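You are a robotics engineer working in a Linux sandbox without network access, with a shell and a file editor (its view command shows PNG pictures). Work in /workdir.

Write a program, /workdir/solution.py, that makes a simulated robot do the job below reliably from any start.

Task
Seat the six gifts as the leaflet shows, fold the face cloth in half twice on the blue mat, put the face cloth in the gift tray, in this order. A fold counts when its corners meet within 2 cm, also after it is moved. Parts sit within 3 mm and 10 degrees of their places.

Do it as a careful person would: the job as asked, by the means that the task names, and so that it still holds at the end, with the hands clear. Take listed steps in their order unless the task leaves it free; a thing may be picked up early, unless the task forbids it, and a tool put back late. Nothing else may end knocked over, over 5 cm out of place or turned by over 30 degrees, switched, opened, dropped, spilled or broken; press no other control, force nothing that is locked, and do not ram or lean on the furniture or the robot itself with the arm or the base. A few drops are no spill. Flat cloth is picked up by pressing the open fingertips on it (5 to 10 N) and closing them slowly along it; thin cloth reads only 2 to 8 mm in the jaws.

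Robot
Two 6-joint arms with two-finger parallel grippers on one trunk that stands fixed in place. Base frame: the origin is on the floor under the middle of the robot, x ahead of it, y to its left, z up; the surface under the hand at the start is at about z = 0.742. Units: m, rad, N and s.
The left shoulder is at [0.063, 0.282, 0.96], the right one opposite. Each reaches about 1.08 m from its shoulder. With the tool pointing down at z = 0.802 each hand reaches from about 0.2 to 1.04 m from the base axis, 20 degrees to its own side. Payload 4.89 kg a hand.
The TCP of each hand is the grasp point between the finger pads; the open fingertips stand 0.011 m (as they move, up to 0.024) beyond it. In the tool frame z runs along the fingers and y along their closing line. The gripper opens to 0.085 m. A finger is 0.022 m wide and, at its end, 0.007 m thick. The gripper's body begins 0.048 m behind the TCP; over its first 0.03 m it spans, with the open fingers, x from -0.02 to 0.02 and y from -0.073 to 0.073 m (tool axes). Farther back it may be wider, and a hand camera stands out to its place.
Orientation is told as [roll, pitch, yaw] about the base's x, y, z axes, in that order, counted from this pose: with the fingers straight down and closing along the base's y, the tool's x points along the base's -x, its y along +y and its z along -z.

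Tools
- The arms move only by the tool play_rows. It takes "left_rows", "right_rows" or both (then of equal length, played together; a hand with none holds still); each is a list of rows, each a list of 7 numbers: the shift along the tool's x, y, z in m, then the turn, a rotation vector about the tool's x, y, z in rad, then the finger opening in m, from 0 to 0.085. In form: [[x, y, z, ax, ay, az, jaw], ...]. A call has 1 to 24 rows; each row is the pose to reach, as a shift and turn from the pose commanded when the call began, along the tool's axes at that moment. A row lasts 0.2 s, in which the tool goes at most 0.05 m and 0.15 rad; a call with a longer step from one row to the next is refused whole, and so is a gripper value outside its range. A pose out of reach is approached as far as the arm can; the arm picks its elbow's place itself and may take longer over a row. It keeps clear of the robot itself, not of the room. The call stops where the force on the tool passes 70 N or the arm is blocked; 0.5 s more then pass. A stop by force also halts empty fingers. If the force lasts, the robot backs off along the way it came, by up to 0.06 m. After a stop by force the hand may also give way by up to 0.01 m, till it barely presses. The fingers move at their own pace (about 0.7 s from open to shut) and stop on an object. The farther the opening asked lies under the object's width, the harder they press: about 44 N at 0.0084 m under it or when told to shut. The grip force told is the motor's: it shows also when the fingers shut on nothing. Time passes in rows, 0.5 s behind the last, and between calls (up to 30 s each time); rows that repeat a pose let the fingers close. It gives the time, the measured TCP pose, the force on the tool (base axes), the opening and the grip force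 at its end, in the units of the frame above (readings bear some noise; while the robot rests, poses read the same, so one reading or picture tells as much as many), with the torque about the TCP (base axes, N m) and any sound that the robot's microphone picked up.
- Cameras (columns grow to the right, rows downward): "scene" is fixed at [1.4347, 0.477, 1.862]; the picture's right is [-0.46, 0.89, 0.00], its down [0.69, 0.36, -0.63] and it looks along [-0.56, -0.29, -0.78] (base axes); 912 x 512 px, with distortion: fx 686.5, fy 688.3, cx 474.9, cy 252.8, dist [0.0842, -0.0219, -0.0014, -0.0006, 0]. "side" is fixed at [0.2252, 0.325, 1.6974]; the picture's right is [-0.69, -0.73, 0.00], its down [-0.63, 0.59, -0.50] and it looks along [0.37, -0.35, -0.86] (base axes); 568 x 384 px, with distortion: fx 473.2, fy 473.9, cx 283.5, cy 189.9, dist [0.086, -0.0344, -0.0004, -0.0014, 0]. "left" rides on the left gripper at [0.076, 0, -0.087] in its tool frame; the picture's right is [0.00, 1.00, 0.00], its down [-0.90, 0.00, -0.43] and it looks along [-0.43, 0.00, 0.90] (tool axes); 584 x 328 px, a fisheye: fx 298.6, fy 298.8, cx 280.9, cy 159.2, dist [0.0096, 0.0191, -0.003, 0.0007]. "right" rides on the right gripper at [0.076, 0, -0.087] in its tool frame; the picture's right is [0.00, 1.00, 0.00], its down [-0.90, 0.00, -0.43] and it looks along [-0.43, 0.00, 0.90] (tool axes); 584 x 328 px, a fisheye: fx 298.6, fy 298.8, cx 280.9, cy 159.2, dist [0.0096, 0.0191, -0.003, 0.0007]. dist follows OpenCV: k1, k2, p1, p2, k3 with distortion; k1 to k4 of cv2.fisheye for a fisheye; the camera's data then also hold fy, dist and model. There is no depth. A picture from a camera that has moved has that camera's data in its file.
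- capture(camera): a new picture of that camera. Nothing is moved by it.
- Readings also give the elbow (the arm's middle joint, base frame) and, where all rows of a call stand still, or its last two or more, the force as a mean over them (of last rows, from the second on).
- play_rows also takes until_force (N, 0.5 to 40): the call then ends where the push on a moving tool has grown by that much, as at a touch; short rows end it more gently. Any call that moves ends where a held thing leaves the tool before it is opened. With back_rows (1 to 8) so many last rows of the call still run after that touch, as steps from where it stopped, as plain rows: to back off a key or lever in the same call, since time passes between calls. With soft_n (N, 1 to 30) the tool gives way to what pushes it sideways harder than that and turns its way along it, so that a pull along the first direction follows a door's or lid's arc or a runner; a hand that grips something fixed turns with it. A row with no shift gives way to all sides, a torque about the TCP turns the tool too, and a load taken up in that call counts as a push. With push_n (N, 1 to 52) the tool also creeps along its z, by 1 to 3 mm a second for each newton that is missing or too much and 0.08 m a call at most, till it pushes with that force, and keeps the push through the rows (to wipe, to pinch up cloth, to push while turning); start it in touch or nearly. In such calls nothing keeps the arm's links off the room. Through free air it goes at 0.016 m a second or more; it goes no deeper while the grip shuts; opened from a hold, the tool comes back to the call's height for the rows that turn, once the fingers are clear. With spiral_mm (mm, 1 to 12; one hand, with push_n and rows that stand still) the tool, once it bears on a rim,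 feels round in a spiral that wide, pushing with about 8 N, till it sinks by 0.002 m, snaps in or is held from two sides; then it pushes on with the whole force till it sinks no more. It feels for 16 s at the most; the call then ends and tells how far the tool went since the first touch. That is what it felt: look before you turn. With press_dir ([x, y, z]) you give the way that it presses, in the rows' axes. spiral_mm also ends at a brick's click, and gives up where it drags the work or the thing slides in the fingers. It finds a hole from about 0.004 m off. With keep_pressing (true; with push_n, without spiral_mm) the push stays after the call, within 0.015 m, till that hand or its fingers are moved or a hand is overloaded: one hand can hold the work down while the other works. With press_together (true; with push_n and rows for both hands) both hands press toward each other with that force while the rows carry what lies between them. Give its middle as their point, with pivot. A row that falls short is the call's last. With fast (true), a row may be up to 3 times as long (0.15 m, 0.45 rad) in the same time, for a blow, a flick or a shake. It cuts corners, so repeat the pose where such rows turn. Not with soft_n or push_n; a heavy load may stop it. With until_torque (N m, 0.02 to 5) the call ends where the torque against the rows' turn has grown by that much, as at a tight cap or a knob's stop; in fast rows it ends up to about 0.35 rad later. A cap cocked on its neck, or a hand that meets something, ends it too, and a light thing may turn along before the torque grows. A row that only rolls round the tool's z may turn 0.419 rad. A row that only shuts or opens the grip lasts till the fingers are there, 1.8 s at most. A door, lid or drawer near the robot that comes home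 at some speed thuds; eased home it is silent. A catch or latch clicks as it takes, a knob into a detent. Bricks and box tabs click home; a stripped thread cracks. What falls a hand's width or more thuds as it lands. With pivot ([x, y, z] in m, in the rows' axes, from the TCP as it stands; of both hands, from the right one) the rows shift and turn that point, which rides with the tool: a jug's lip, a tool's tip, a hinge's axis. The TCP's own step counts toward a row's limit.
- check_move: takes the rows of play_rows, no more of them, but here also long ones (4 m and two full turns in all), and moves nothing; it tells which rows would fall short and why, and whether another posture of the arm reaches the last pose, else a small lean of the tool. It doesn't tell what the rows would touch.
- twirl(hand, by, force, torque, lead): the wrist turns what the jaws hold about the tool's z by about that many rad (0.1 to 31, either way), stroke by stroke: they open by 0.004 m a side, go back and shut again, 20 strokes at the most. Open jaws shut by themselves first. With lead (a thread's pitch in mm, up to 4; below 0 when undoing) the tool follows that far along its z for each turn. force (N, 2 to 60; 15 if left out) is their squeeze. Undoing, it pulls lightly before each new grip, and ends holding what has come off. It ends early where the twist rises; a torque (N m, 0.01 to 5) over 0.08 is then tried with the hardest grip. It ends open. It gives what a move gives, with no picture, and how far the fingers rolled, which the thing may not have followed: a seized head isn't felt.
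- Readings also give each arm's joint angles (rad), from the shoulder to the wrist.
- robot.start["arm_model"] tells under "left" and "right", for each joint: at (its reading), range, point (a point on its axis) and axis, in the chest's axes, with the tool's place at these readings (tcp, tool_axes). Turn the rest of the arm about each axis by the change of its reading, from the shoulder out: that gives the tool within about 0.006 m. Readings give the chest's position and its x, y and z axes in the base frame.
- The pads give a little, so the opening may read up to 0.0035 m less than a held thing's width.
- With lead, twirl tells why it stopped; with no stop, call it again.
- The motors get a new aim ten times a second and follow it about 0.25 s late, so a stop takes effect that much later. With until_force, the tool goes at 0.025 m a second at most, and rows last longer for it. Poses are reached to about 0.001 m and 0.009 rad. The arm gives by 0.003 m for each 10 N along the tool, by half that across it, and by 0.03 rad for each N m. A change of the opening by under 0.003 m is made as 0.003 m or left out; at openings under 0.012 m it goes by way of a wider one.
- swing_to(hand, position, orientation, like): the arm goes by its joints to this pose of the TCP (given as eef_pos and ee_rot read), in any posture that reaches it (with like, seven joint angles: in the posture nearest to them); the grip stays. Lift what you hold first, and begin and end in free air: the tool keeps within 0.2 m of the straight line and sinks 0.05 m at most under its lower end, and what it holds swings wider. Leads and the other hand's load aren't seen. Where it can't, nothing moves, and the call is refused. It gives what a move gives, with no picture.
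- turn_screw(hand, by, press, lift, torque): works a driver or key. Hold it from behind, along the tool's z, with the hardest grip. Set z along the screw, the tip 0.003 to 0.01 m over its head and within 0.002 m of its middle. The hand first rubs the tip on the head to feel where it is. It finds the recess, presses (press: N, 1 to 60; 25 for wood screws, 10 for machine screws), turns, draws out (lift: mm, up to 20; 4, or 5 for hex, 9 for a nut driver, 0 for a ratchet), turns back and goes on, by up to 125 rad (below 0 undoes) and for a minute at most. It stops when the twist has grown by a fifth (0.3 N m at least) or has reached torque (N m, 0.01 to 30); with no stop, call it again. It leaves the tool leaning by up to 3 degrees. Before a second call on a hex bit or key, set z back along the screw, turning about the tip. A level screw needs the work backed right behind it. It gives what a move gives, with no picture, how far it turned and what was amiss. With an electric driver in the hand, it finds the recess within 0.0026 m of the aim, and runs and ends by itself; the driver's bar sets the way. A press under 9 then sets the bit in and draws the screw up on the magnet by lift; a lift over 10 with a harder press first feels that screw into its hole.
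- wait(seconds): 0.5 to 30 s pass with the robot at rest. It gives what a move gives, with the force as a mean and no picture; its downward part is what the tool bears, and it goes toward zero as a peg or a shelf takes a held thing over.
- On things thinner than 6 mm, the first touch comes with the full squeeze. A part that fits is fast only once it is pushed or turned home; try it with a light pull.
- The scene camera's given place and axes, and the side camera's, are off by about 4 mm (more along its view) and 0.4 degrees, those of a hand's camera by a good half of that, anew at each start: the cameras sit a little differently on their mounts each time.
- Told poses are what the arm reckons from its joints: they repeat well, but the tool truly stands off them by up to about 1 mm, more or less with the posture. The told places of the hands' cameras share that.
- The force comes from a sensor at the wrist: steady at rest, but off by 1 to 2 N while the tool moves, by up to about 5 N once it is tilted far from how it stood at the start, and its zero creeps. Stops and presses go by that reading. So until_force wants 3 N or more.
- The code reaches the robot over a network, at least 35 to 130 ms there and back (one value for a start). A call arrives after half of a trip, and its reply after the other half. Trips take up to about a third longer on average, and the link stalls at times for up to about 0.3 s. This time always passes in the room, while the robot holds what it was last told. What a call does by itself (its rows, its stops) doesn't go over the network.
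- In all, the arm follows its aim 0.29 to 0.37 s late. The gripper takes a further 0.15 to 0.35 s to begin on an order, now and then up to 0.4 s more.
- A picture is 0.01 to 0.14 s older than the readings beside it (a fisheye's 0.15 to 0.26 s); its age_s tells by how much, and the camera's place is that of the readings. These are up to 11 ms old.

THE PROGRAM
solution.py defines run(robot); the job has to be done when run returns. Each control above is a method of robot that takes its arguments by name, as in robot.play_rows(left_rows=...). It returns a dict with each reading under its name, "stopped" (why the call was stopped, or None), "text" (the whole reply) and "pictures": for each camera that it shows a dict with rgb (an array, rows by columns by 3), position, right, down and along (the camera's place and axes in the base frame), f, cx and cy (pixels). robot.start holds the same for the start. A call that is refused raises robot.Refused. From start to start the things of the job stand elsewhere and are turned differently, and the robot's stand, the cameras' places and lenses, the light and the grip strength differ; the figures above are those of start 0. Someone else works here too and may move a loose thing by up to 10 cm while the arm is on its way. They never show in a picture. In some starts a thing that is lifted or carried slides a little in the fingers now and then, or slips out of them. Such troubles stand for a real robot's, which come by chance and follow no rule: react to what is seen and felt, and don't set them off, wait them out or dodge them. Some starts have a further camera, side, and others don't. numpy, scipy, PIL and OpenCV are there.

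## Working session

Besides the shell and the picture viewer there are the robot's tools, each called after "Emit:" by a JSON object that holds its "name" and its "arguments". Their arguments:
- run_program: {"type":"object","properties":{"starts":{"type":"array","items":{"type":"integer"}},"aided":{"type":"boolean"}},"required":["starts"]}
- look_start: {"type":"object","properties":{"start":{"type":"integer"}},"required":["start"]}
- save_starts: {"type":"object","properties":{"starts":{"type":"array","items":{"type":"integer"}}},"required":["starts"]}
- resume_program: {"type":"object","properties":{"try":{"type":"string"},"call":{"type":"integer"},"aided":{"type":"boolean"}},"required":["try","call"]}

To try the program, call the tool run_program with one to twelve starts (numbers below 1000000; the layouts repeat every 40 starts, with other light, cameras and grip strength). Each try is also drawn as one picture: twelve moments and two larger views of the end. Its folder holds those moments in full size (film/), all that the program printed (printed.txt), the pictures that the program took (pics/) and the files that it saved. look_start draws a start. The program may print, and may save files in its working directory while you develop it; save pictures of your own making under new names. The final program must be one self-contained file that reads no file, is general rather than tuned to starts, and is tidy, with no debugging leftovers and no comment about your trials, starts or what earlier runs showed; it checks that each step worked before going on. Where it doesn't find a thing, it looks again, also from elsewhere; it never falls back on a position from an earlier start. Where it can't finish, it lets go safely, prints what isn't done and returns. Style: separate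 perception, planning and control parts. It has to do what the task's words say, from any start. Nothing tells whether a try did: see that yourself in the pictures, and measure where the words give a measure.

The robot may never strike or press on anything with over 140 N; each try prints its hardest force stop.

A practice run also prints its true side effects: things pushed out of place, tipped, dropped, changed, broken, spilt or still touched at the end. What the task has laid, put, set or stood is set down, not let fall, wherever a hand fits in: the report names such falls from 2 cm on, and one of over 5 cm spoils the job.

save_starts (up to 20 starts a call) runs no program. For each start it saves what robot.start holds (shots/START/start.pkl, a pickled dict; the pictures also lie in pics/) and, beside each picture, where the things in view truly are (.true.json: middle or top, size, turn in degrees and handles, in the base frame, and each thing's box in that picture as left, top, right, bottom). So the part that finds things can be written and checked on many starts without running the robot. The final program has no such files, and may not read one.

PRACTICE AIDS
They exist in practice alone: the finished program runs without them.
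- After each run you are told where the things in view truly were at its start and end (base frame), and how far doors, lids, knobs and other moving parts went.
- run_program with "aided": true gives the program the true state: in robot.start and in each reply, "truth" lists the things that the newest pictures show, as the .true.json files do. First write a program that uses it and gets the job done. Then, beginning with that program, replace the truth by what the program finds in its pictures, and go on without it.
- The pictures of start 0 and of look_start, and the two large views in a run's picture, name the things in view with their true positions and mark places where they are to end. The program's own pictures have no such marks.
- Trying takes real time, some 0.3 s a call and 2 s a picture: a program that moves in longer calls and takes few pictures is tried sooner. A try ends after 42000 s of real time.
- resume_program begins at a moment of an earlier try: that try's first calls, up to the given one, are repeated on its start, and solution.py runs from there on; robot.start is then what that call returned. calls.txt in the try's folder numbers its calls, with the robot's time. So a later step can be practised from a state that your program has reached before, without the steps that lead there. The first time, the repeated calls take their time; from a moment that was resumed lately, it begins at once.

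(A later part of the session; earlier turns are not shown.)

```bash
cd /workdir && cat src/25_see_cloth.py src/40_plan.py
```

```text
# A corner: where it is, the heading of its bisector, and from 0 to 1 how much it looks like one
# of the cloth's own lying flat on top.
Corner = namedtuple("Corner", "point inward likeness")
# The cloth's outline, the outline's convex corners, and the right angles that show on top.
Cloth = namedtuple("Cloth", "outline tips corners")
# At a folded corner: where the outermost hems meet, where those of the top layer meet, and a
# point farther along each of the outermost.
Hems = namedtuple("Hems", "outer top farther")


def cloth_outline(view, mat, z=TABLE + 0.004):
    """The cloth's outline, counterclockwise in steps of 1 mm, and whether all of it is in view."""
    chart = Chart(mat, MAT + 0.36, 0.0015)
    layer = chart.draw(view, ("pink", "seen"), z)
    pink = cv2.GaussianBlur(layer["pink"], (0, 0), 1.0) > 0.5
    labels, count = ndimage.label(pink)
    near = box_distance(mat, MAT, chart.points) < 0
    sizes = np.bincount(labels[near & pink], minlength=count + 1) * chart.cell ** 2
    if sizes.max() < 0.001:
        return None, False
    blob = np.uint8(labels == sizes.argmax())
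    whole = layer["seen"][cv2.dilate(blob, np.ones((7, 7), np.uint8)) > 0].min() > 0.5
    contour = max(cv2.findContours(blob, cv2.RETR_EXTERNAL, cv2.CHAIN_APPROX_NONE)[0], key=len)
    ring = ndimage.gaussian_filter1d(chart.place(contour[::-1, 0]), 1.2, axis=0, mode="wrap")
    ring = np.vstack([ring, ring[:1]])
    way = np.concatenate([[0], np.cumsum(norm(np.diff(ring, axis=0)))])
    return np.stack([np.interp(np.arange(0, way[-1], 0.001), way, c) for c in ring.T], 1), whole


def outline_tips(outline):
    """The outline's convex corners, each where the straight bits on its two sides meet."""
    back, ahead = (unit(np.roll(outline, k, 0) - outline) for k in (18, -18))
    angles = np.arctan2((leftward(ahead) * back).sum(1), (ahead * back).sum(1)) % (2 * np.pi)
    found = []
    for k in np.nonzero((angles == ndimage.minimum_filter1d(angles, 31, mode="wrap")) & (angles < 2.3))[0]:
        a, b = (outline[(k + side * np.arange(6, 34)) % len(outline)] for side in (-1, 1))
        ways = [unit(bit[14:].mean(0) - bit[:14].mean(0)) for bit in (a, b)]
        run = np.linalg.lstsq(np.stack([ways[0], -ways[1]], 1), b.mean(0) - a.mean(0), rcond=None)[0][0]
        point = a.mean(0) + run * ways[0]
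        found.append(Corner(point if norm(outline - point).min() < 0.006 else outline[k],
                            heading(ways[0] + ways[1]), 0.0))
    return found


def top_corners(view, outline, z):
    """Right angles between two straight hems, each of which is brighter than what lies under it."""
    low, high = outline.min(0), outline.max(0)
    chart = Chart((*(low + high) / 2, 0.0), high - low + 0.03, 0.0015)
    pixels = view.project(at_height(chart.points, z))
    shade = cv2.GaussianBlur(sample(view.shade(), pixels), (0, 0), 0.7)
    pink, cells = sample(view.mask("pink"), pixels), chart.cells(chart.points)
    rough = np.maximum(np.tanh(ndimage.gaussian_gradient_magnitude(shade, 1.1) / 0.024) ** 2, 1 - pink)
    ray, inside = box(0.006, 0.055, -0.0008, 0.0008), box(0.008, 0.035, 0.008, 0.035)
    angles, leaving, arriving, smooth = np.radians(np.arange(0, 360, 5)), [], [], []
    for angle in angles:
        inward = leftward(direction(angle))
        under, hem, deep = (sample(shade, cells + k * inward) for k in (-2, 2, 7))
        step = np.maximum(np.tanh((hem - under) / 0.05), 1 - sample(pink, cells - 2 * inward))
        ramp = (deep - hem) / np.clip(np.abs(hem - under) / 2, 0.03, 0.1)
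        edge = np.float32(step * sample(pink, cells + 3 * inward) / (1 + ramp ** 2))
        leaving.append(chart.cover(edge, ray, angle) / area(ray))
        arriving.append(chart.cover(edge, ray, angle + np.pi) / area(ray))
        smooth.append(1 - 0.7 * chart.cover(np.float32(rough), inside, angle) / area(inside))
    second = np.max([np.roll(arriving, 18 + k, 0) * (1 - 0.02 * k * k) for k in range(-3, 4)], 0)
    scores = np.sqrt(np.abs(np.array(leaving) * second)) * smooth
    best = scores.max(0)
    peaks = (best == ndimage.maximum_filter(best, 21)) & (best > 0.68)
    return [Corner(point, angle + np.pi / 4, np.interp(score, (0.6, 0.95), (0, 1))) for point, angle, score
            in zip(chart.points[peaks], angles[scores.argmax(0)[peaks]], best[peaks])]


def open_square(cloth):
    """The four corners, counterclockwise, if the cloth lies open with none turned in; else None."""
    quads = [np.array([tip.point for tip in four]) for four in itertools.combinations(cloth.tips, 4)]
    quad = max(quads, key=area, default=None)
    if quad is None or area(cloth.outline) < 0.88 * CLOTH ** 2:
        return None
    sides, diagonals = norm(quad - np.roll(quad, 1, 0)), norm(quad[:2] - quad[2:])
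    return quad if np.abs(sides - CLOTH).max() < 0.022 and np.ptp(diagonals) < 0.05 else None


def unevenness(outline, quad):
    """How far an open cloth is from a smooth square: by its sides, its diagonals or dents in its hems."""
    ends = np.roll(quad, -1, 0)
    dents = ((outline[:, None] - quad) * leftward(unit(ends - quad))).sum(-1).min(1)
    dents -= ndimage.median_filter(dents, 81, mode="wrap")
    return max(np.abs(norm(ends - quad) - CLOTH).max(), np.ptp(norm(quad[:2] - quad[2:])) / 2, 2.5 * dents.max())


def fitted_quad(outline, expected):
    """The four corners of a folded cloth in the order of those expected, or None if its shape differs."""
    rough = cv2.boxPoints(cv2.minAreaRect(np.float32(outline)))
    rough = rough[norm((expected - expected.mean(0))[:, None] - (rough - rough.mean(0))).argmin(1)]
    lines = []
    for a, b in zip(rough, np.roll(rough, -1, 0)):
        along, across = to_local(np.array([*(a + b) / 2, heading(b - a)]), outline).T
        near = outline[(np.abs(along) < 0.4 * norm(b - a)) & (np.abs(across) < 0.03)]
        if len(near) < 40:
            return None
        line = cv2.fitLine(np.float32(near), cv2.DIST_L1, 0, 1e-4, 1e-3).ravel()
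        lines.append([*leftward(line[:2]), -leftward(line[:2]) @ line[2:]])
    crossings = np.cross(np.roll(lines, 1, 0), lines)
    quad = crossings[:, :2] / crossings[:, 2:]
    lengths = [norm(corners[:, None] - corners) for corners in (quad, expected)]
    return quad if np.abs(lengths[0] - lengths[1]).max() < 0.035 else None


def hem_line(view, image, corner, along, across, runs, depths, least):
    """A point and the way of the innermost edge across which an image rises by at least so much a mm."""
    slopes, steps = np.linspace(-0.35, 0.35, 15), np.arange(*depths, 0.0004)
    ways = along + slopes[:, None] * across
    middles = corner[:2] + np.mean(runs) * along + steps[:, None] * across
    points = middles + (np.linspace(-0.5, 0.5, 30)[:, None, None] * np.ptp(runs) * ways)[:, :, None]
    values = sample(image, view.project(at_height(points, corner[2])).reshape(-1, len(steps), 2))
    rise = ndimage.gaussian_filter1d(values.reshape(points.shape[:-1]), 1.3, order=1) / 0.4
    rise = np.abs(np.median(rise, 0))
    peaks, _ = find_peaks(rise.max(0), prominence=min(least, 0.6 * rise.max()))
    return (middles[peaks[-1]], unit(ways[rise[:, peaks[-1]].argmax()])) if len(peaks) else None


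def measure_corner(view, corner, inward):
    """The hems at a corner of the folded cloth, from a view straight above it; or None."""
    sides = direction(inward + np.array([-1, 1]) * np.pi / 4)

    def meeting(image, near, *window):
        lines = [hem_line(view, image, at_height(near, corner[2]), *ways, *window) for ways in (sides, sides[::-1])]
        if not all(lines):
            return near, None
        (a, a_way), (b, b_way) = lines
        return a + a_way * (leftward(b_way) @ (b - a)) / (leftward(b_way) @ a_way), np.array([a, b])

    pink, shade = cv2.GaussianBlur(view.mask("pink"), (0, 0), 1.0), view.shade()
    rough, hems = meeting(pink, corner, (0.03, 0.06), (-0.025, 0.025), np.inf)
    if hems is None or sample(view.clear, view.project(at_height(hems, corner[2]))[None]).min() < 1:
        return None
    outer, _ = meeting(pink, rough, (0.005, 0.027), (-0.007, 0.007), np.inf)
    edges = shade + 0.3 * pink
    top, _ = meeting(edges, outer, (0.03, 0.055), (-0.01, 0.04), 0.018)
    top, _ = meeting(edges, top, (0.004, 0.024), (-0.006, 0.006), 0.018)
    return Hems(outer, top, hems)


def lies_as_before(view, outline, point):
    """Whether, around a point, a close view shows cloth just where the outline has it."""
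    chart = Chart((*point[:2], 0.0), (0.2, 0.2), 0.002)
    layer = chart.draw(view, ("pink", "seen"), TABLE + 0.004)
    inside = cv2.fillPoly(np.zeros(layer["pink"].shape, np.uint8), [np.int32(chart.cells(outline) + 0.5)], 1)
    depth = np.maximum(ndimage.distance_transform_edt(inside), ndimage.distance_transform_edt(1 - inside))
    wrong = (depth * chart.cell > 0.016) & (layer["seen"] > 0.5) & ((layer["pink"] > 0.5) != inside)
    return wrong.sum() * chart.cell ** 2 < 0.0015


# ======================================================================================
# Planning
# ======================================================================================

# A pose of a tool: the TCP's position, the tool's axes as columns, and the finger opening.
Pose = namedtuple("Pose", "position axes opening")

OPEN = 0.085
CAMERA_PLACE = np.array([0.076, 0.0, -0.087])
CAMERA_AXES = np.array([[0.0, 1.0, 0.0], [-0.9024, 0.0, -0.431], [-0.431, 0.0, 0.9024]])
SIDE = {"left": 1, "right": -1}
ARM_BASE = {hand: np.array([0.06, 0.42 * side, 0.96]) for hand, side in SIDE.items()}
UPPER_ARM, FOREARM, WRIST_OFFSET, WRIST_LINK, TOOL_LENGTH = 0.425, 0.392, 0.134, 0.1, 0.242
ROLL_LIMIT = 2.98
UPPER_BALLS = 6

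Posture = namedtuple("Posture", "slack roll centres radii")


def finger_reach(opening):
    """How far the fingertips stand beyond the TCP."""
    return np.sqrt(0.057 ** 2 - (opening / 2 - 0.0063) ** 2) - 0.033


def tool_axes(yaw, pitch=0.0, roll=0.0):
    """Unturned, the fingers point down, close along y and have the camera on their -x side."""
    return Rotation.from_euler("xyz", [roll, pitch, yaw]).as_matrix() * [-1, 1, -1]


def leaned(axes, toward, angle):
    """The same tool with its wrist tipped toward a level direction."""
    return Rotation.from_rotvec([-toward[1] * angle, toward[0] * angle, 0]).as_matrix() @ axes


def tips_at(point, axes, opening):
    """The pose that has the middle between the fingertips at a point."""
    return Pose(np.asarray(point) - finger_reach(opening) * axes[:, 2], axes, opening)


def tips(pose):
    return pose.position + finger_reach(pose.opening) * pose.axes[:, 2]


def shifted(pose, shift):
    return pose._replace(position=pose.position + shift)


def camera_on(target, distance, yaw, pitch, raised):
    """The pose that shows a target in the hand's picture, raised by an angle over its middle."""
    axes, ray = tool_axes(yaw, pitch), np.cos(raised) * CAMERA_AXES[2] - np.sin(raised) * CAMERA_AXES[1]
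    return Pose(target - axes @ (CAMERA_PLACE + distance * ray), axes, OPEN)


def rest_pose(hand):
    return Pose(np.array([0.42, 0.42 * SIDE[hand], 1.2]), tool_axes(0.0), OPEN)


def cross(a, b):
    return np.array([a[1] * b[2] - a[2] * b[1], a[2] * b[0] - a[0] * b[2], a[0] * b[1] - a[1] * b[0]])


def wrist_frame(hand, position, along):
    """The wrist's centre, the normal of the arm's plane and the last link before the tool."""
    centre = position - TOOL_LENGTH * along
    out = centre - ARM_BASE[hand]
    swing = heading(out) + SIDE[hand] * np.arcsin(min(1.0, WRIST_OFFSET / norm(out[:2])))
    normal = np.array([-np.sin(swing), np.cos(swing), 0.0])
    return centre, normal, unit(cross(along, normal))


def wrist_span(hand, pose):
    centre, normal, link = wrist_frame(hand, pose.position, pose.axes[:, 2])
    return norm(centre - WRIST_LINK * link + SIDE[hand] * WRIST_OFFSET * normal - ARM_BASE[hand])


def posture(hand, pose):
    """The arm's spare reach, its wrist roll, and balls that cover it from fingers to shoulder."""
    x, z = pose.axes[:, 0], pose.axes[:, 2]
    centre, normal, link = wrist_frame(hand, pose.position, z)
    bend = centre - WRIST_LINK * link
    wrist = bend + SIDE[hand] * WRIST_OFFSET * normal
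    span, way = norm(wrist - ARM_BASE[hand]), unit(wrist - ARM_BASE[hand])
    ahead = np.clip((UPPER_ARM ** 2 - FOREARM ** 2 + span ** 2) / (2 * span), 0, UPPER_ARM)
    elbow = ARM_BASE[hand] + ahead * way + np.sqrt(UPPER_ARM ** 2 - ahead ** 2) * cross(way, normal)
    finger, knuckle = pose.opening / 2 + 0.005, 0.04 + pose.opening / 8
    gripper = np.array([[0, side * y, z] for y, z in ((finger, 0.005), (finger + 0.008, -0.028), (knuckle, -0.065))
                        for side in (1, -1)] + [[0.085, 0, -0.105], [0, 0, -0.11], [0, 0, -0.175]])
    centres = np.vstack([pose.position + gripper @ pose.axes.T, centre, bend, (bend + wrist) / 2,
                         np.linspace(wrist, elbow, 8),
                         np.linspace(elbow, ARM_BASE[hand], UPPER_BALLS) - SIDE[hand] * WRIST_OFFSET * normal])
    radii = np.array([0.013] * 4 + [0.026, 0.026, 0.035, 0.045, 0.045, 0.058, 0.058, 0.045, 0.058]
                     + [0.045] * 6 + [0.07, 0.075] + [0.06] * (UPPER_BALLS - 1))
    roll = np.arctan2(cross(link, x) @ z, -link @ x)
    return Posture(min(UPPER_ARM + FOREARM - span, span - 0.17), roll, centres, radii)


def sweep(hand, start, goal, share):
    """A pose on the straight way between two, with the wrist rolling within its range."""
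    rolls = [posture(hand, pose).roll for pose in (start, goal)]
    poses = []
    for t in share:
        position = start.position + t * (goal.position - start.position)
        z = unit((1 - t) * start.axes[:, 2] + t * goal.axes[:, 2])
        link, roll = wrist_frame(hand, position, z)[2], rolls[0] + t * (rolls[1] - rolls[0])
        x = np.sin(roll) * cross(z, link) - np.cos(roll) * link
        poses.append(Pose(position, np.stack([x, cross(z, x), z], 1), goal.opening))
    return poses


def turn_between(a, b):
    return np.arccos(np.clip((np.trace(a.axes.T @ b.axes) - 1) / 2, -1, 1))


def arm_gap(a, b):
    return (norm(a.centres[:, None] - b.centres) - a.radii[:, None] - b.radii).min()


class Bench:
    """What is known of the things on the table."""

    def __init__(self):
        self.mat = self.tray = None
        self.leaflet_sides = (1, -1)
        self.loose = {}
        self.seated = set()
        self.cloth = np.zeros((0, 2))

    def pocket(self, gift):
        return Spot(np.array([*to_world(self.tray, gift.pocket), self.tray[2]]), POCKET_FLOOR)

    def things(self, points, but=None):
        """For each thing on the mat: how far the points are from it, and the height of its top."""
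        found = [(box_distance(self.tray, TRAY, points), TRAY_RIM)]
        for gift, spot in {**self.loose, **{g: self.pocket(g) for g in self.seated}}.items():
            if gift is not but:
                found.append((box_distance(spot.pose, (gift.width, gift.length), points)
                              if gift.period else norm(points - spot.pose[:2]) - gift.width / 2,
                              spot.foot + gift.height))
        if len(self.cloth):
            found.append((norm(points[:, None] - self.cloth).min(1) + 0.005, TABLE + 0.06))
        return found

    def room(self, arm):
        """How far an arm stays from the leaflet's side of the mat and, fingers aside, the table."""
        gaps = [(arm.centres[4:, 2] - arm.radii[4:]).min() - TABLE + 0.02]
        slope = unit([LEAFLET_DEPTH, LEAFLET_HEIGHT])
        for side in self.leaflet_sides:
            out = side * to_local(self.mat, arm.centres)[:, 1] - MAT[1] / 2
            from_top = np.stack([out - LEAFLET_DEPTH, arm.centres[:, 2] - TABLE - LEAFLET_HEIGHT], 1)
            distance = np.where(from_top[:, 0] > 0, from_top[:, 1], np.where(
                from_top @ slope > 0, norm(from_top), from_top @ leftward(slope)))
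            gaps.append((distance - arm.radii)[:-UPPER_BALLS].min())
        return min(gaps)

    def tray_room(self, arm):
        """How far an arm stays from the tray with the gifts in it."""
        insert = np.array([*to_world(self.tray, box(*INSERT).mean(0)), self.tray[2]])
        walls = np.abs(box_distance(self.tray, TRAY - 0.004, arm.centres)) - 0.002
        gifts = box_distance(insert, np.ptp(box(*INSERT), axis=0), arm.centres)
        return min((norm(np.maximum(np.stack([gaps, arm.centres[:, 2] - top], 1), 0)) - arm.radii).min()
                   for gaps, top in ((walls, TRAY_RIM), (gifts, TABLE + 0.062)))

    def margin(self, hand, pose, other=None):
        """The least of spare reach, spare wrist roll and spare room; a pose is good above zero."""
        arm = posture(hand, pose)
        spare = [arm.slack - 0.008, 0.1 * (ROLL_LIMIT - abs(arm.roll)), self.room(arm) - 0.015]
        return min(spare + ([arm_gap(arm, other) - 0.02] if other else []))

    def route(self, hand, start, goal, other):
        """Poses that lead through free air to the goal: straight, or else by a detour."""
        def least(way):
            return min(self.margin(hand, pose, other) for a, b in zip([start] + way, way)
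                       for pose in sweep(hand, a, b, np.linspace(0.1, 1, 10)))

        def drawn_in(pose, z, pull, aside):
            shift = pull * unit((ARM_BASE[hand] - pose.position)[:2]) + (0, aside * SIDE[hand])
            position = at_height(pose.position[:2] + shift, max(z, pose.position[2]))
            return Pose(position, pose.axes, goal.opening)

        needed = min(0.0, self.margin(hand, start, other), self.margin(hand, goal, other)) - 0.002
        ways = [[goal]]
        for aside, z, pull in itertools.product((0.0, 0.2), (0.95, 1.08, 1.15), (0.0, 0.08, 0.16)):
            first, last = (drawn_in(pose, z, pull, aside) for pose in (start, goal))
            ways += [[first, goal], [last, goal], [first, last, goal]]
        return next((way for way in ways if least(way) > needed), None)


def best_choice(choices, rate):
    rated = [(rate(choice), k) for k, choice in enumerate(choices)]
    return choices[max(rated)[1]] if rated and np.isfinite(max(rated)[0]) else None


def plan_look(bench, hands, target, distance, yaws, raised, now):
    """A hand and its pose to look at a point from as straight above as its reach allows."""
    def rate(choice):
        hand, pose, pitch = choice
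        if bench.margin(hand, pose) < 0.005:
            return -np.inf
        travel = norm(pose.position - now[hand].position) + 0.05 * turn_between(pose, now[hand])
        return pitch - 0.5 * travel

    choices = [(hand, camera_on(target, distance, yaw, pitch, raised), pitch) for hand in hands
               for yaw in yaws for pitch in (0.15, 0.0, -0.15, -0.3, -0.5)]
    choice = best_choice(choices, rate)
    return choice and choice[:2]


def plan_peer(bench, hands, targets, place, now):
    """A hand and its pose that has its camera at a place and shows the targets clear of the fingers."""
    def rate(choice):
        hand, pose = choice
        x, y, _ = CAMERA_AXES @ pose.axes.T @ unit(targets - place).T
        off_centre = max(np.abs(x).max() / 0.65, np.abs(y + 0.17).max() / 0.27)
        if (off_centre > 1 or tips(pose)[2] < TABLE + 0.05 or bench.margin(hand, pose) < 0.003
                or bench.tray_room(posture(hand, pose)) < 0.008):
            return -np.inf
        return (-norm(pose.position - now[hand].position) - 0.1 * turn_between(pose, now[hand])
                - 0.3 * off_centre - 0.5 * hands.index(hand))

    tools = [tool_axes(yaw, pitch) for yaw in np.arange(24) * np.pi / 12 for pitch in np.arange(-0.6, 0.7, 0.15)]
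    return best_choice([(hand, Pose(place - axes @ CAMERA_PLACE, axes, OPEN)) for hand in hands for axes in tools], rate)


Transfer = namedtuple("Transfer", "hand yaw pitch turn spread")
HOVER = 0.085


def gift_grasp(gift, spot, yaw, pitch):
    """The tool's pose on a gift; yaw is counted from the gift's own."""
    depth = min(gift.height - 0.013, 0.018) - 0.008 * abs(np.sin(pitch))
    width = gift.width if abs(np.sin(yaw)) > 0.7 else gift.length
    return tips_at(at_height(spot.pose, spot.foot + gift.height - depth),
                   tool_axes(spot.pose[2] + yaw, pitch), width)


def finger_room(bench, gift, grasp):
    """How much room the fingers have beside a gift that they hold."""
    spots = [(x, side * (grasp.opening / 2 + 0.009), 0) for x in (-0.012, 0, 0.012) for side in (1, -1)]
    points = (tips(grasp) + np.array(spots) @ grasp.axes.T)[:, :2]
    things = bench.things(points, but=gift)
    things[0] = (np.abs(things[0][0]), TRAY_RIM - 0.004)
    return min([0.02] + [gaps.min() for gaps, top in things if top > tips(grasp)[2]])


def plan_transfer(bench, gift, spot, goal, now, favoured):
    """How to take a gift from its spot to the goal with one hand, or None if no hand can."""
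    quarters = np.pi / 2 * np.arange(4)
    turns = np.arange(0, 2 * np.pi, gift.period or np.pi / 6)
    yaws = quarters if gift.period else turns
    choices = []
    for pitches in ((0.0,), (-0.2, 0.2), (-0.4, 0.4), (-0.6,)):
        for hand, pitch in itertools.product(HANDS, pitches):
            def rate(place, yaw):
                grasp = gift_grasp(gift, place, yaw, pitch)
                margin = min(bench.margin(hand, shifted(grasp, UP * z)) for z in (0, HOVER))
                return grasp, margin, finger_room(bench, gift, grasp)

            ends = [(yaw, *rate(goal, yaw)) for yaw in quarters]
            for yaw in yaws:
                grasp, margin, room = rate(spot, yaw)
                for end_yaw, end, end_margin, end_room in ends:
                    turn = end_yaw - yaw
                    if min(margin, end_margin) < 0 or np.abs(wrap(turns - turn)).min() > 0.01:
                        continue
                    if end_room < 0.002 or room < -0.002 or grasp.opening > OPEN - 0.008:
                        continue
                    score = (20 * min(margin, end_margin, 0.02) + 100 * min(room, 0.012)
                             + 60 * min(end_room, 0.008) - 30 * grasp.opening + (hand in favoured)
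                             - 0.1 * (turn_between(now[hand], grasp) + turn_between(grasp, end)))
                    spread = np.clip(2 * room - 0.004, 0.008, 0.02)
                    choices.append((score, Transfer(hand, yaw, pitch, turn, spread)))
        if choices:
            return max(choices)[1]
    return None


def plan_staging(bench, gift, spot, now, favoured):
    """A free spot on the mat to which a gift can be taken, and from there to its pocket."""
    points = Chart(bench.mat, MAT - 0.1, 0.04).points.reshape(-1, 2)
    free = np.min([gaps for gaps, _ in bench.things(points, but=gift)], 0) > gift.length / 2 + 0.03
    stretch = np.max([norm(points - ARM_BASE[hand][:2]) for hand in HANDS], 0)
    for point in points[free][np.argsort(stretch[free])][:24:3]:
        for turn in (0.0, 0.8, -0.8, 1.6, -1.6):
            stage = Spot(np.array([*point, spot.pose[2] + turn]), TABLE)
            if (plan_transfer(bench, gift, spot, stage, now, favoured)
                    and plan_transfer(bench, gift, stage, bench.pocket(gift), now, favoured)):
                return stage
    return None


def carry_way(bench, gift, hand, start, end, hang):
    """A way to above the end pose that keeps the gift's foot, hang below the TCP, just clear."""
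    way = sweep(hand, start, end, np.linspace(0, 1, 2 + int(norm(end.position - start.position) / 0.03)))
    points = np.array([tips(pose)[:2] for pose in way])
    tops = np.max([np.where(gaps < gift.length / 2 + 0.045, top, TABLE)
                   for gaps, top in bench.things(points, but=gift)], 0)
    heights = np.maximum.accumulate(np.maximum(tops + 0.014 + hang, start.position[2]))
    return [Pose(at_height(pose.position, z), pose.axes, start.opening) for pose, z in zip(way, heights)]
```

```bash
cd /workdir && cat src/45_plan_cloth.py src/65_control_cloth.py src/90_run.py
```

```text
# A knot of a stroke on the cloth: the fingertips' place, the heading along which they close, their
# opening, the wrist's tilt toward that heading, and whether the tool may lean to gain reach.
Knot = namedtuple("Knot", "point heading opening tilt loose", defaults=(0.0, 0.0, True))
# A stroke takes hold of the cloth from above, leads it somewhere and leaves it there.
Stroke = namedtuple("Stroke", "take lead leave")
# A handling has a stroke of tool poses for one hand or both; slant tells how far from upright they are.
Handling = namedtuple("Handling", "slant strokes")
# How a hand does a stroke: on which side its camera is, and its pitch about the closing line.
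STYLES = [(side, pitch) for pitch in (0.0, 0.15, -0.15, 0.3, -0.3, 0.45, -0.45) for side in (1, -1)]

PINCH = 0.05
# A pinch at a corner stands this far from the hem that it folds up, and from the hem beside it.
PINCH_DEPTH, PINCH_INSET = 0.006 + PINCH / 2, 0.015
CLOTH_HOVER = TABLE + 0.085
# The first fold puts the upper layer this far toward the end that stays down in the second, to
# make up for the shorter way of the inner layers round the second crease.
LAYER_LEAD = 0.009
# How far short of its goal the fingers stop with a scooped hem, which unrolls when they open.
FIRST_SHORT, SECOND_SHORT = 0.035, 0.045
SCOOP_DEPTH = {1: 0.036, 2: 0.04, 4: 0.043}
SCOOP_INSET = {1: 0.019, 2: 0.05, 4: 0.045}
NUDGE_HEIGHT = {2: 0.0075, 4: 0.018}


def knot_pose(hand, knot, style):
    side, pitch = style
    axes = leaned(tool_axes(knot.heading + side * np.pi / 2, pitch), direction(knot.heading), knot.tilt)
    home = unit((ARM_BASE[hand] - knot.point)[:2])
    for lean in np.arange(0, 0.81 if knot.loose else 0.01, 0.04):
        tool = leaned(axes, home, lean)
        rise = 0.011 * abs(tool[2, 0]) + knot.opening / 2 * (abs(tool[2, 1]) - abs(axes[2, 1]))
        pose = tips_at(knot.point + UP * rise, tool, knot.opening)
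        if wrist_span(hand, pose) < UPPER_ARM + FOREARM - 0.012:
            break
    return pose


def stroke_options(bench, hand, stroke):
    """Each style in which a hand can do a stroke, the most upright first, with the arm's postures."""
    take, lead, leave = stroke
    for style in STYLES:
        arms = []
        for knot in take[1::-1] + take[-1:] + lead[::-1 - len(lead) // 12 * 3][::-1] + leave[-1:]:
            pose = knot_pose(hand, knot, style)
            arm = posture(hand, pose)
            if bench.margin(hand, pose) < 0 or bench.tray_room(arm) < 0:
                break
            if arms and abs(arm.roll - arms[-1].roll) > np.pi:
                break
            arms.append(arm)
        else:
            yield style, arms


def plan_handling(bench, strokes):
    """The most upright way for the hands to do their strokes together, or None."""
    first, *other = [stroke_options(bench, hand, stroke) for hand, stroke in strokes.items()]
    first = list(itertools.islice(first, None if other else 1))
    choices = [(sum(abs(style[1]) for style, _ in choice), choice)
               for choice in (itertools.product(first, *other) if first else ())]
    for total, choice in sorted(choices, key=lambda c: c[0]):
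        styles, arms = zip(*choice)
        if not other or min(map(arm_gap, *arms)) > 0.02:
            return Handling(total, {
                hand: Stroke(*([knot_pose(hand, knot, style) for knot in part] for part in strokes[hand]))
                for hand, style in zip(strokes, styles)})
    return None


def slant(plan):
    return np.inf if plan is None else plan.slant


def best_hand(bench, stroke):
    """The stroke done by the hand that stays most nearly upright in it, or None."""
    hands = sorted(HANDS, key=lambda hand: norm(ARM_BASE[hand] - stroke.take[0].point))
    return min((plan_handling(bench, {hand: stroke}) for hand in hands), key=slant)


def pinch_knots(point, inward):
    """Above a point, open on the cloth there, and shut."""
    return [Knot(at_height(point, CLOTH_HOVER), inward, PINCH, 0.0, False),
            Knot(at_height(point, TABLE + 0.007), inward, PINCH, 0.0, False),
            Knot(at_height(point + 0.4 * PINCH * direction(inward), TABLE + 0.004), inward, 0.0, 0.0, False)]


def scoop_knots(edge, inward, layers, floor=TABLE):
    """The inner finger rests on the layers while the outer one, on the mat, pushes them up to it."""
    knots, way, thickness = [], direction(inward), 0.0038 * layers
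    depth = SCOOP_DEPTH[layers]
    for opening in np.linspace(depth + 0.012, thickness + 0.005, 14):
        tilt = np.arcsin(thickness / (opening + 0.007))
        point = edge + (depth - opening / 2 * np.cos(tilt)) * way
        z = floor + thickness - 0.0013 - opening / 2 * np.sin(tilt)
        knots.append(Knot(at_height(point, z), inward, opening, -tilt, False))
    return [knots[0]._replace(point=at_height(knots[0].point, CLOTH_HOVER)), *knots,
            knots[-1]._replace(opening=0.0)]


def brush_knots(last, opening=0.035, length=0.08, rise=0.0):
    """The fingers open and brush the hem that they held, which lies folded back, out flat."""
    way = at_height(direction(last.heading))
    return [last._replace(point=last.point + shift, opening=opening)
            for shift in (0.012 * way, length * way + rise * UP)]


def arc_knots(start, end, height=0.065):
    """From a knot over an arc to a point, where the tool is upright."""
    return [Knot(start.point + (end - start.point) * (t / 2 + (1 - np.cos(np.pi * t)) / 4)
                 + UP * height * np.sin(np.pi * t), start.heading, 0.0, start.tilt * (1 - t))
            for t in np.linspace(0, 1, 17)[1:]]


def first_fold_strokes(square, hands, toward):
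    """Corners 0 and 3 of the square go onto 1 and 2; toward is 1 to lead to 3's side, else -1."""
    strokes, across = {}, unit(square[2] - square[1])
    for hand, held, met, side in zip(hands, square[[0, 3]], square[[1, 2]], (1, -1)):
        way, inset = unit(met - held), SCOOP_INSET[1] * side * across
        take = scoop_knots(held + inset, heading(way), 1)
        end = met + inset - FIRST_SHORT * way + toward * LAYER_LEAD * across
        lead = arc_knots(take[-1], at_height(end, TABLE + 0.018))
        strokes[hand] = Stroke(take, lead, brush_knots(lead[-1], 0.03, 0.042, 0.012))
    return strokes


def strip_of(square, toward):
    """The corners after the first fold: the free ones, first that which moves next, then the crease's."""
    creased = (square[:2].mean(0), square[2:].mean(0))[::-toward]
    return np.array([*square[1:3][::toward], *creased])


def stack_of(strip):
    """The corners after the second fold: that at which all four meet, then along the ends of the strip."""
    return np.array([strip[1], strip[2], strip[2:].mean(0), strip[:2].mean(0)])


def second_fold_stroke(strip):
    moving, staying = (strip[k] + SCOOP_INSET[2] * unit(strip[3 - k] - strip[k]) for k in (0, 1))
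    way = unit(staying - moving)
    take = scoop_knots(moving, heading(way), 2)
    lead = arc_knots(take[-1], at_height(staying - SECOND_SHORT * way, TABLE + 0.03))
    return Stroke(take, lead, brush_knots(lead[-1], 0.04))


def plan_nudge(bench, point, shift, layers):
    """How the shut fingertips slide the top layer of the folded cloth along, or None."""
    z = TABLE + NUDGE_HEIGHT[layers]
    path = [at_height(*spot) for spot in ((point, CLOTH_HOVER), (point, z), (point + shift, z),
                                          (point + shift, z + 0.015), (point + shift, z + 0.03))]
    strokes = ([Knot(spot, heading(shift) + turn, loose=False) for spot in path] for turn in (0.0, np.pi / 2))
    return min((best_hand(bench, Stroke(knots[:2], knots[2:3], knots[3:])) for knots in strokes), key=slant)


def lift_stroke(stack, side):
    """Scoop up an open side of the folded cloth, that from corner 0 to 1 or 3, and raise it on end."""
    way = unit(stack[4 - side] - stack[0])
    take = scoop_knots(stack[0] + SCOOP_INSET[4] * unit(stack[side] - stack[0]), heading(way), 4)
    held = take[-1]._replace(loose=True)
    return Stroke(take, [held._replace(point=held.point + at_height(run * way, rise))
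                         for run, rise in ((0.015, 0.05), (0.06, 0.12), (0.09, 0.18))], [])


def stow_stroke(stack, side, tray, yaw):
    """Lift the folded cloth and lay it down in the compartment, with the fingers closing along yaw."""
    take, lead, _ = lift_stroke(stack, side)
    held, way = lead[-1], direction(yaw)
    edge = to_local(np.array([*stack.mean(0), held.heading]), stack[0] + SCOOP_INSET[4] * unit(stack[side] - stack[0]))
    end = to_world(np.array([*to_world(tray, box(*COMPARTMENT).mean(0)), yaw]), edge + (SCOOP_DEPTH[4] - 0.003, 0))
    down = [Knot(at_height(end + run * way, take[-1].point[2] + 0.008 + rise), yaw, 0.0, held.tilt)
            for run, rise in ((0.1, 0.17), (0.1, 0.115), (0.05, 0.07), (0.015, 0.025), (0.0, 0.0))]
    over = [held._replace(point=held.point + t * (down[0].point - held.point),
                          heading=held.heading + t * wrap(yaw - held.heading)) for t in (1 / 3, 2 / 3)]
    opened = Knot(down[-1].point + UP * 0.006, yaw, 0.045, held.tilt + 0.35)
    return Stroke(take, lead + over + down, [opened, opened._replace(point=opened.point + UP * 0.08)])


def plan_stowing(bench, stack, sides=(3, 1)):
    """How one hand takes the folded cloth to the tray, or None."""
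    plans = []
    for side, yaw in itertools.product(sides, bench.tray[2] + np.pi / 2 * np.arange(4)):
        stroke = stow_stroke(stack, side, bench.tray, yaw)
        plan = best_hand(bench, stroke)
        plans.append((slant(plan) + 0.2 * sides.index(side) + 0.03 * abs(wrap(yaw - stroke.take[0].heading)), plan))
    return min(plans, key=lambda plan: plan[0])[1]


Folding = namedtuple("Folding", "slant first strip")


def plan_folding(bench, square):
    """How to do both folds and then get at the corners, with side 3-0 of the square going first."""
    if box_distance(bench.mat, MAT, strip_of(square, 1)).max() > -0.01:
        return None
    plans = []
    for toward in (1, -1):
        strip = strip_of(square, toward)
        later = slant(best_hand(bench, second_fold_stroke(strip)))
        if np.isfinite(later):
            later += min(slant(best_hand(bench, lift_stroke(stack_of(strip), side))) for side in (1, 3))
        if np.isfinite(later):
            first = min((plan_handling(bench, first_fold_strokes(square, hands, toward))
                         for hands in (HANDS, HANDS[::-1])), key=slant)
            plans += [Folding(first.slant + 2 * later, first, strip)] if first else []
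    return min(plans, key=slant, default=None)


def folding_places(bench):
    """Squares on the free part of the mat, those best within both arms' reach first."""
    rated = []
    for centre in Chart(bench.mat, MAT - CLOTH, 0.02).points.reshape(-1, 2):
        for angle in bench.mat[2] + np.radians(np.arange(0, 360, 15)):
            square = to_world(np.array([*centre, angle]), centred_box((CLOTH, CLOTH)))
            if box_distance(bench.mat, MAT, square).max() > -0.035:
                continue
            if box_distance(bench.tray, TRAY, np.linspace(square, np.roll(square, 1, 0), 6)).min() < 0.045:
                continue
            far = np.array([norm(square - ARM_BASE[hand][:2]) for hand in HANDS]) - (0, 0.06, 0.06, 0)
            stretch = min(max(far[0, :2].max(), far[1, 2:].max()), max(far[1, :2].max(), far[0, 2:].max()))
            rated.append((max(stretch, 0.8) + 0.1 * stretch - 0.05 * np.cos(angle)
                          + 0.2 * abs(to_local(bench.mat, centre)[1]), square))
    return [square for _, square in sorted(rated, key=lambda r: r[0])]


def plan_workplace(bench):
    """The square on which the cloth is best spread out for folding."""
    rated = []
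    for square in folding_places(bench):
        plan = plan_folding(bench, square)
        rated += [(plan.slant, square)] if plan else []
        if slant(plan) == 0 or len(rated) == 10:
            break
    if not rated:
        raise Unfinished("there is no room within reach to fold the face cloth")
    return min(rated, key=lambda r: r[0])[1]


def corner_pinch(outline, corner, inward):
    """The point nearest to a corner at which both open fingers stand on the cloth, or None."""
    ring = np.float32(outline[::3])
    spots = turned([(x, y) for x in (-PINCH / 2, PINCH / 2) for y in (-0.006, 0.006)], inward)
    points = Chart((*corner.point, inward), (0.11, 0.11), 0.003).points.reshape(-1, 2)
    for point in points[np.argsort(norm(points - corner.point))]:
        if all(cv2.pointPolygonTest(ring, tuple(point + spot), True) > 0.004 for spot in spots):
            return point
    return None


def lay_stroke(pinch, end, way, hang):
    """Lift the cloth clear, then draw it down onto the mat, going that way, to the end."""
    def knot(run, height):
        return Knot(at_height(end - run * way, TABLE + height), heading(way))

    raised = pinch[-1]._replace(point=pinch[-1].point + UP * 0.5 * hang, loose=True)
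    top = knot(hang + 0.04, hang + 0.05)
    between = [Knot(raised.point + t * (top.point - raised.point) + UP * 0.2 * t * (1 - t),
                    raised.heading + t * wrap(top.heading - raised.heading)) for t in (1 / 3, 2 / 3)]
    down = [knot(0.7 * hang + 0.035, 0.7 * hang), knot(0.05, 0.03), knot(0.0, 0.011)]
    return Stroke(pinch, [raised, *between, top, *down], brush_knots(down[-1]))


def drag_lines(bench, centre, length):
    """Ends and ways for laying the cloth by one point, so that its tail lies free and in reach."""
    def room(point):
        return min(-box_distance(bench.mat, MAT, point), box_distance(bench.tray, TRAY, point) + 0.02)

    lines = []
    for way, back in itertools.product(direction(bench.mat[2] + np.arange(12) * np.pi / 6), (0.08, 0.14)):
        tail = centre - back * way
        end = tail + length * way
        stretch = max(norm(tail + 0.05 * way - ARM_BASE[hand][:2]) for hand in HANDS)
        if room(tail) > 0.06 and room(end + 0.05 * way) > 0.03:
            lines.append((min(room(tail), 0.12) - max(stretch, 0.8), end, way))
    return lines


def plan_drag(bench, pinches, centre):
    """How one hand lays the cloth out by the first of the pinches that it can do, or None."""
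    lines = drag_lines(bench, centre, 0.29)
    for point, inward in pinches:
        pinch = pinch_knots(point, inward)
        if not best_hand(bench, Stroke(pinch, [], [])):
            continue
        for _, end, way in sorted(lines, key=lambda line: -line[0] - 0.02 * line[2] @ direction(inward)):
            plan = best_hand(bench, lay_stroke(pinch, end, way, 0.29))
            if plan:
                return plan
    return None


def hem_pinch(corner, side):
    """The point and heading of a pinch that folds up the hem on one side of a corner."""
    hem, inward = corner.inward + side * np.pi / 4, corner.inward - side * np.pi / 4
    return corner.point + PINCH_INSET * direction(hem) + PINCH_DEPTH * direction(inward), inward


def plan_spread(bench, takes, square, short):
    """How both hands lay the cloth on the square by the ends of a hem, or None."""
    plans, grips = [], [take[-1] for take in takes]
    sides = [np.sign(leftward(b.point - a.point) @ direction(a.heading)) for a, b in (grips, grips[::-1])]
    for k, hands, order in itertools.product(range(4), (HANDS, HANDS[::-1]), (1, -1)):
        ends, way = square[[k, k - 1]][::order], unit(square[k] - square[k - 3])
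        twist = max(abs(wrap(grip.heading - heading(way))) for grip in grips)
        if (sides[0] - sides[1]) * (leftward(ends[1] - ends[0]) @ way) >= 0 and twist < 2.9:
            plan = plan_handling(bench, {
                hand: lay_stroke(take, end + PINCH_INSET * unit(partner - end) - short * way, way, 0.2)
                for hand, take, end, partner in zip(hands, takes, ends, ends[::-1])})
            plans += [(plan.slant + 0.1 * twist, plan)] if plan else []
    return min(plans, key=lambda plan: plan[0])[1] if plans else None


def plan_relaying(bench, quad, square):
    """How both hands scoop up a hem of the cloth that lies open and lay it smooth on the square."""
    plans = []
    for a, b in zip(quad, np.roll(quad, -1, 0)):
        inset = SCOOP_INSET[1] * unit(b - a)
        takes = [scoop_knots(point, heading(b - a) + np.pi / 2, 1) for point in (a + inset, b - inset)]
        plan = plan_spread(bench, takes, square, FIRST_SHORT)
        plans.append((slant(plan) + 30 * abs(norm(b - a) - CLOTH), plan))
    return min(plans, key=lambda plan: plan[0])[1]


def hem_between(a, b):
    """How likely two corners are the ends of one hem, from 0 to 1, and the pinches for that hem."""
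    runs, guesses = np.linspace(0.04, CLOTH - 0.035, 30)[:, None], []
    for sides in itertools.product((1, -1), repeat=2):
        one, other = (c.point + runs * direction(c.inward + side * np.pi / 4) for c, side in zip((a, b), sides))
        guesses.append((norm(one - other[::-1]).min(), sides))
    gap, sides = min(guesses)
    fits = 0.12 < norm(a.point - b.point) < CLOTH + 0.02
    return (fits * np.sqrt(a.likeness * b.likeness) * np.interp(gap, (0.01, 0.08), (1, 0.6)),
            [hem_pinch(corner, side) for corner, side in zip((a, b), sides)])


def single_pinches(cloth, chance):
    """Pinches for one hand: at the cloth's own corners, at what sticks out, or where it is nearest."""
    outline, middle = cloth.outline, cloth.outline.mean(0)
    if area(outline) > 0.33 * CLOTH ** 2:
        for corner in sorted(cloth.corners, key=lambda c: chance() - c.likeness):
            yield from (hem_pinch(corner, side) for side in (1, -1) if corner.likeness > 0.5)
    nearest = outline[norm(outline).argmin()]
    ends = sorted(cloth.tips, key=lambda tip: chance() + norm(tip.point) - 4 * norm(tip.point - middle))
    for tip, turn in itertools.product(ends + [Corner(nearest, heading(middle - nearest), 0.0)],
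                                       (0.0, 0.8, -0.8, 1.6)):
        point = corner_pinch(outline, tip, tip.inward + turn)
        if point is not None:
            yield point, tip.inward + turn


def plan_unfolding(bench, cloth, square, chance):
    """The next move toward a flat cloth; chance varies the choice so that no failure repeats."""
    corners = cloth.corners if area(cloth.outline) > 0.33 * CLOTH ** 2 else []
    hems = sorted((hem_between(*pair) for pair in itertools.combinations(corners, 2)), key=lambda h: -h[0])
    plans = [(score + chance(), plan_spread(bench, [pinch_knots(*pinch) for pinch in pinches], square, 0.06))
             for score, pinches in hems[:4] if score > 0.45]
    plans = [(score - 0.3 * plan.slant, plan) for score, plan in plans if plan]
    if plans:
        return max(plans, key=lambda p: p[0])[1]
    return plan_drag(bench, single_pinches(cloth, chance), square.mean(0))


class ClothFolder:
    """Spreads the face cloth, folds it twice and lays it in the tray."""

    def __init__(self, arms, eyes, bench):
        self.arms, self.eyes, self.bench = arms, eyes, bench
        self.random = np.random.default_rng(0)

    def handle(self, plan, take_hold, cloth, pace=0.03):
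        if plan is None:
            raise Setback("no hand reaches the face cloth")
        take, lead, leave = (dict(zip(plan.strokes, part)) for part in zip(*plan.strokes.values()))
        self.get_ready(plan.strokes, cloth)
        take_hold(take)
        self.arms.follow(lead, step=pace)
        self.arms.follow({hand: poses[:1] for hand, poses in leave.items()}, step=0.003, turn=0.05)
        self.arms.follow({hand: poses[1:] for hand, poses in leave.items()}, step=0.01)
        for hand in leave:
            self.arms.rise(hand, CLOTH_HOVER)

    def get_ready(self, strokes, cloth):
        """Bring the hands to the start of their strokes, and see that the cloth still lies as it did."""
        goals = {hand: stroke.take[0] for hand, stroke in strokes.items()}
        for hand in goals if len(goals) == 1 else ():
            self.arms.clear_way(hand, sum(strokes[hand], []))
        for hand in (*goals, *goals):
            if not self.arms.is_at(hand, goals[hand]):
                self.arms.travel(hand, goals[hand])
        if not all(self.arms.is_at(*goal) for goal in goals.items()):
            raise Setback("the arms are in each other's way")
        hand = next(iter(goals))
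        if not lies_as_before(self.eyes.view(hand), cloth.outline, goals[hand].position):
            raise Setback("the face cloth has moved")

    def pinch(self, take):
        """Press the open fingertips on the cloth and close them along it."""
        self.arms.follow({hand: [shifted(poses[1], UP * 0.02)] for hand, poses in take.items()}, step=0.02)
        self.arms.follow({hand: poses[1:2] for hand, poses in take.items()}, step=0.004, until_force=6)
        paths = {}
        for hand, poses in take.items():
            now, slide = self.arms.pose(hand), at_height(tips(poses[2]) - tips(poses[1]))
            paths[hand] = [Pose(now.position + t * slide, now.axes, PINCH * (1 - t))
                           for t in np.clip(np.arange(-3, 8) / 6, 0, 1)]
        self.arms.play(paths, push_n=7)
        self.expect_cloth(take)

    def touch(self, take):
        self.arms.follow({hand: [shifted(poses[1], UP * 0.012)] for hand, poses in take.items()}, step=0.02)
        self.arms.follow({hand: poses[1:2] for hand, poses in take.items()}, step=0.003)

    def scoop(self, take):
        """Set the open fingertips down across a hem and close them along the cloth."""
        self.touch(take)
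        self.arms.play({hand: poses[2:] + poses[-1:] * 3 for hand, poses in take.items()})
        self.expect_cloth(take)

    def expect_cloth(self, hands):
        if min(self.arms.width(hand) for hand in hands) < 0.002:
            raise Setback("the fingers did not get the face cloth")

    def spread(self, workplace):
        """Lay the cloth out until it is flat where it can be folded; gives it and the plan for that."""
        relaid = 0
        for count in range(16):
            try:
                cloth = self.eyes.find_cloth()
                quad = open_square(cloth)
                if quad is not None and unevenness(cloth.outline, quad) < 0.008 + 0.003 * relaid:
                    plan = min((plan_folding(self.bench, np.roll(quad, k, 0)) for k in range(4)), key=slant)
                    if plan:
                        return cloth, plan
                plan = None if quad is None else plan_relaying(self.bench, quad, workplace)
                if plan:
                    relaid += 1
                    self.handle(plan, self.scoop, cloth)
                else:
                    self.handle(plan_unfolding(self.bench, cloth, workplace, lambda: self.random.normal(0, 0.02 * count)),
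                                self.pinch, cloth)
                self.bench.cloth = workplace
            except Setback:
                self.arms.let_go()
        raise Unfinished("the face cloth could not be spread out")

    def measure(self, expected, layers):
        cloth = self.eyes.find_cloth(TABLE + 0.004 * layers, 0.36)
        quad = fitted_quad(cloth.outline, expected)
        if quad is None:
            raise Setback("a fold went wrong")
        return cloth, quad

    def fold_and_stow(self, workplace):
        cloth, plan = self.spread(workplace)
        self.handle(plan.first, self.scoop, cloth)
        cloth, strip = self.measure(plan.strip, 2)
        self.handle(best_hand(self.bench, second_fold_stroke(strip)), self.scoop, cloth)
        cloth, stack = self.measure(stack_of(strip), 4)
        self.handle(plan_stowing(self.bench, stack), self.scoop, cloth, 0.012)

    def pack(self):
        workplace = plan_workplace(self.bench)
        persist(self.arms, lambda: self.fold_and_stow(workplace), 1, "the face cloth is not in the tray")


def run(robot):
    bench = Bench()
    arms = Arms(robot, bench)
    eyes = Eyes(robot, arms, bench)
    try:
        views = persist(arms, eyes.survey, 2, "the bench could not be surveyed")
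        chart = Chart(bench.mat, MAT, 0.01)
        pink = ndimage.binary_opening(chart.draw(views[0], ["pink"], TABLE + 0.015)["pink"] > 0.5, iterations=2)
        bench.cloth = chart.points[pink]
        for gift in GIFTS:
            eyes.find_gift(gift, views)
        GiftPacker(arms, eyes, bench).seat_all()
        ClothFolder(arms, eyes, bench).pack()
    except (Unfinished, Setback) as trouble:
        arms.let_go()
        print("Not done:", trouble)
```

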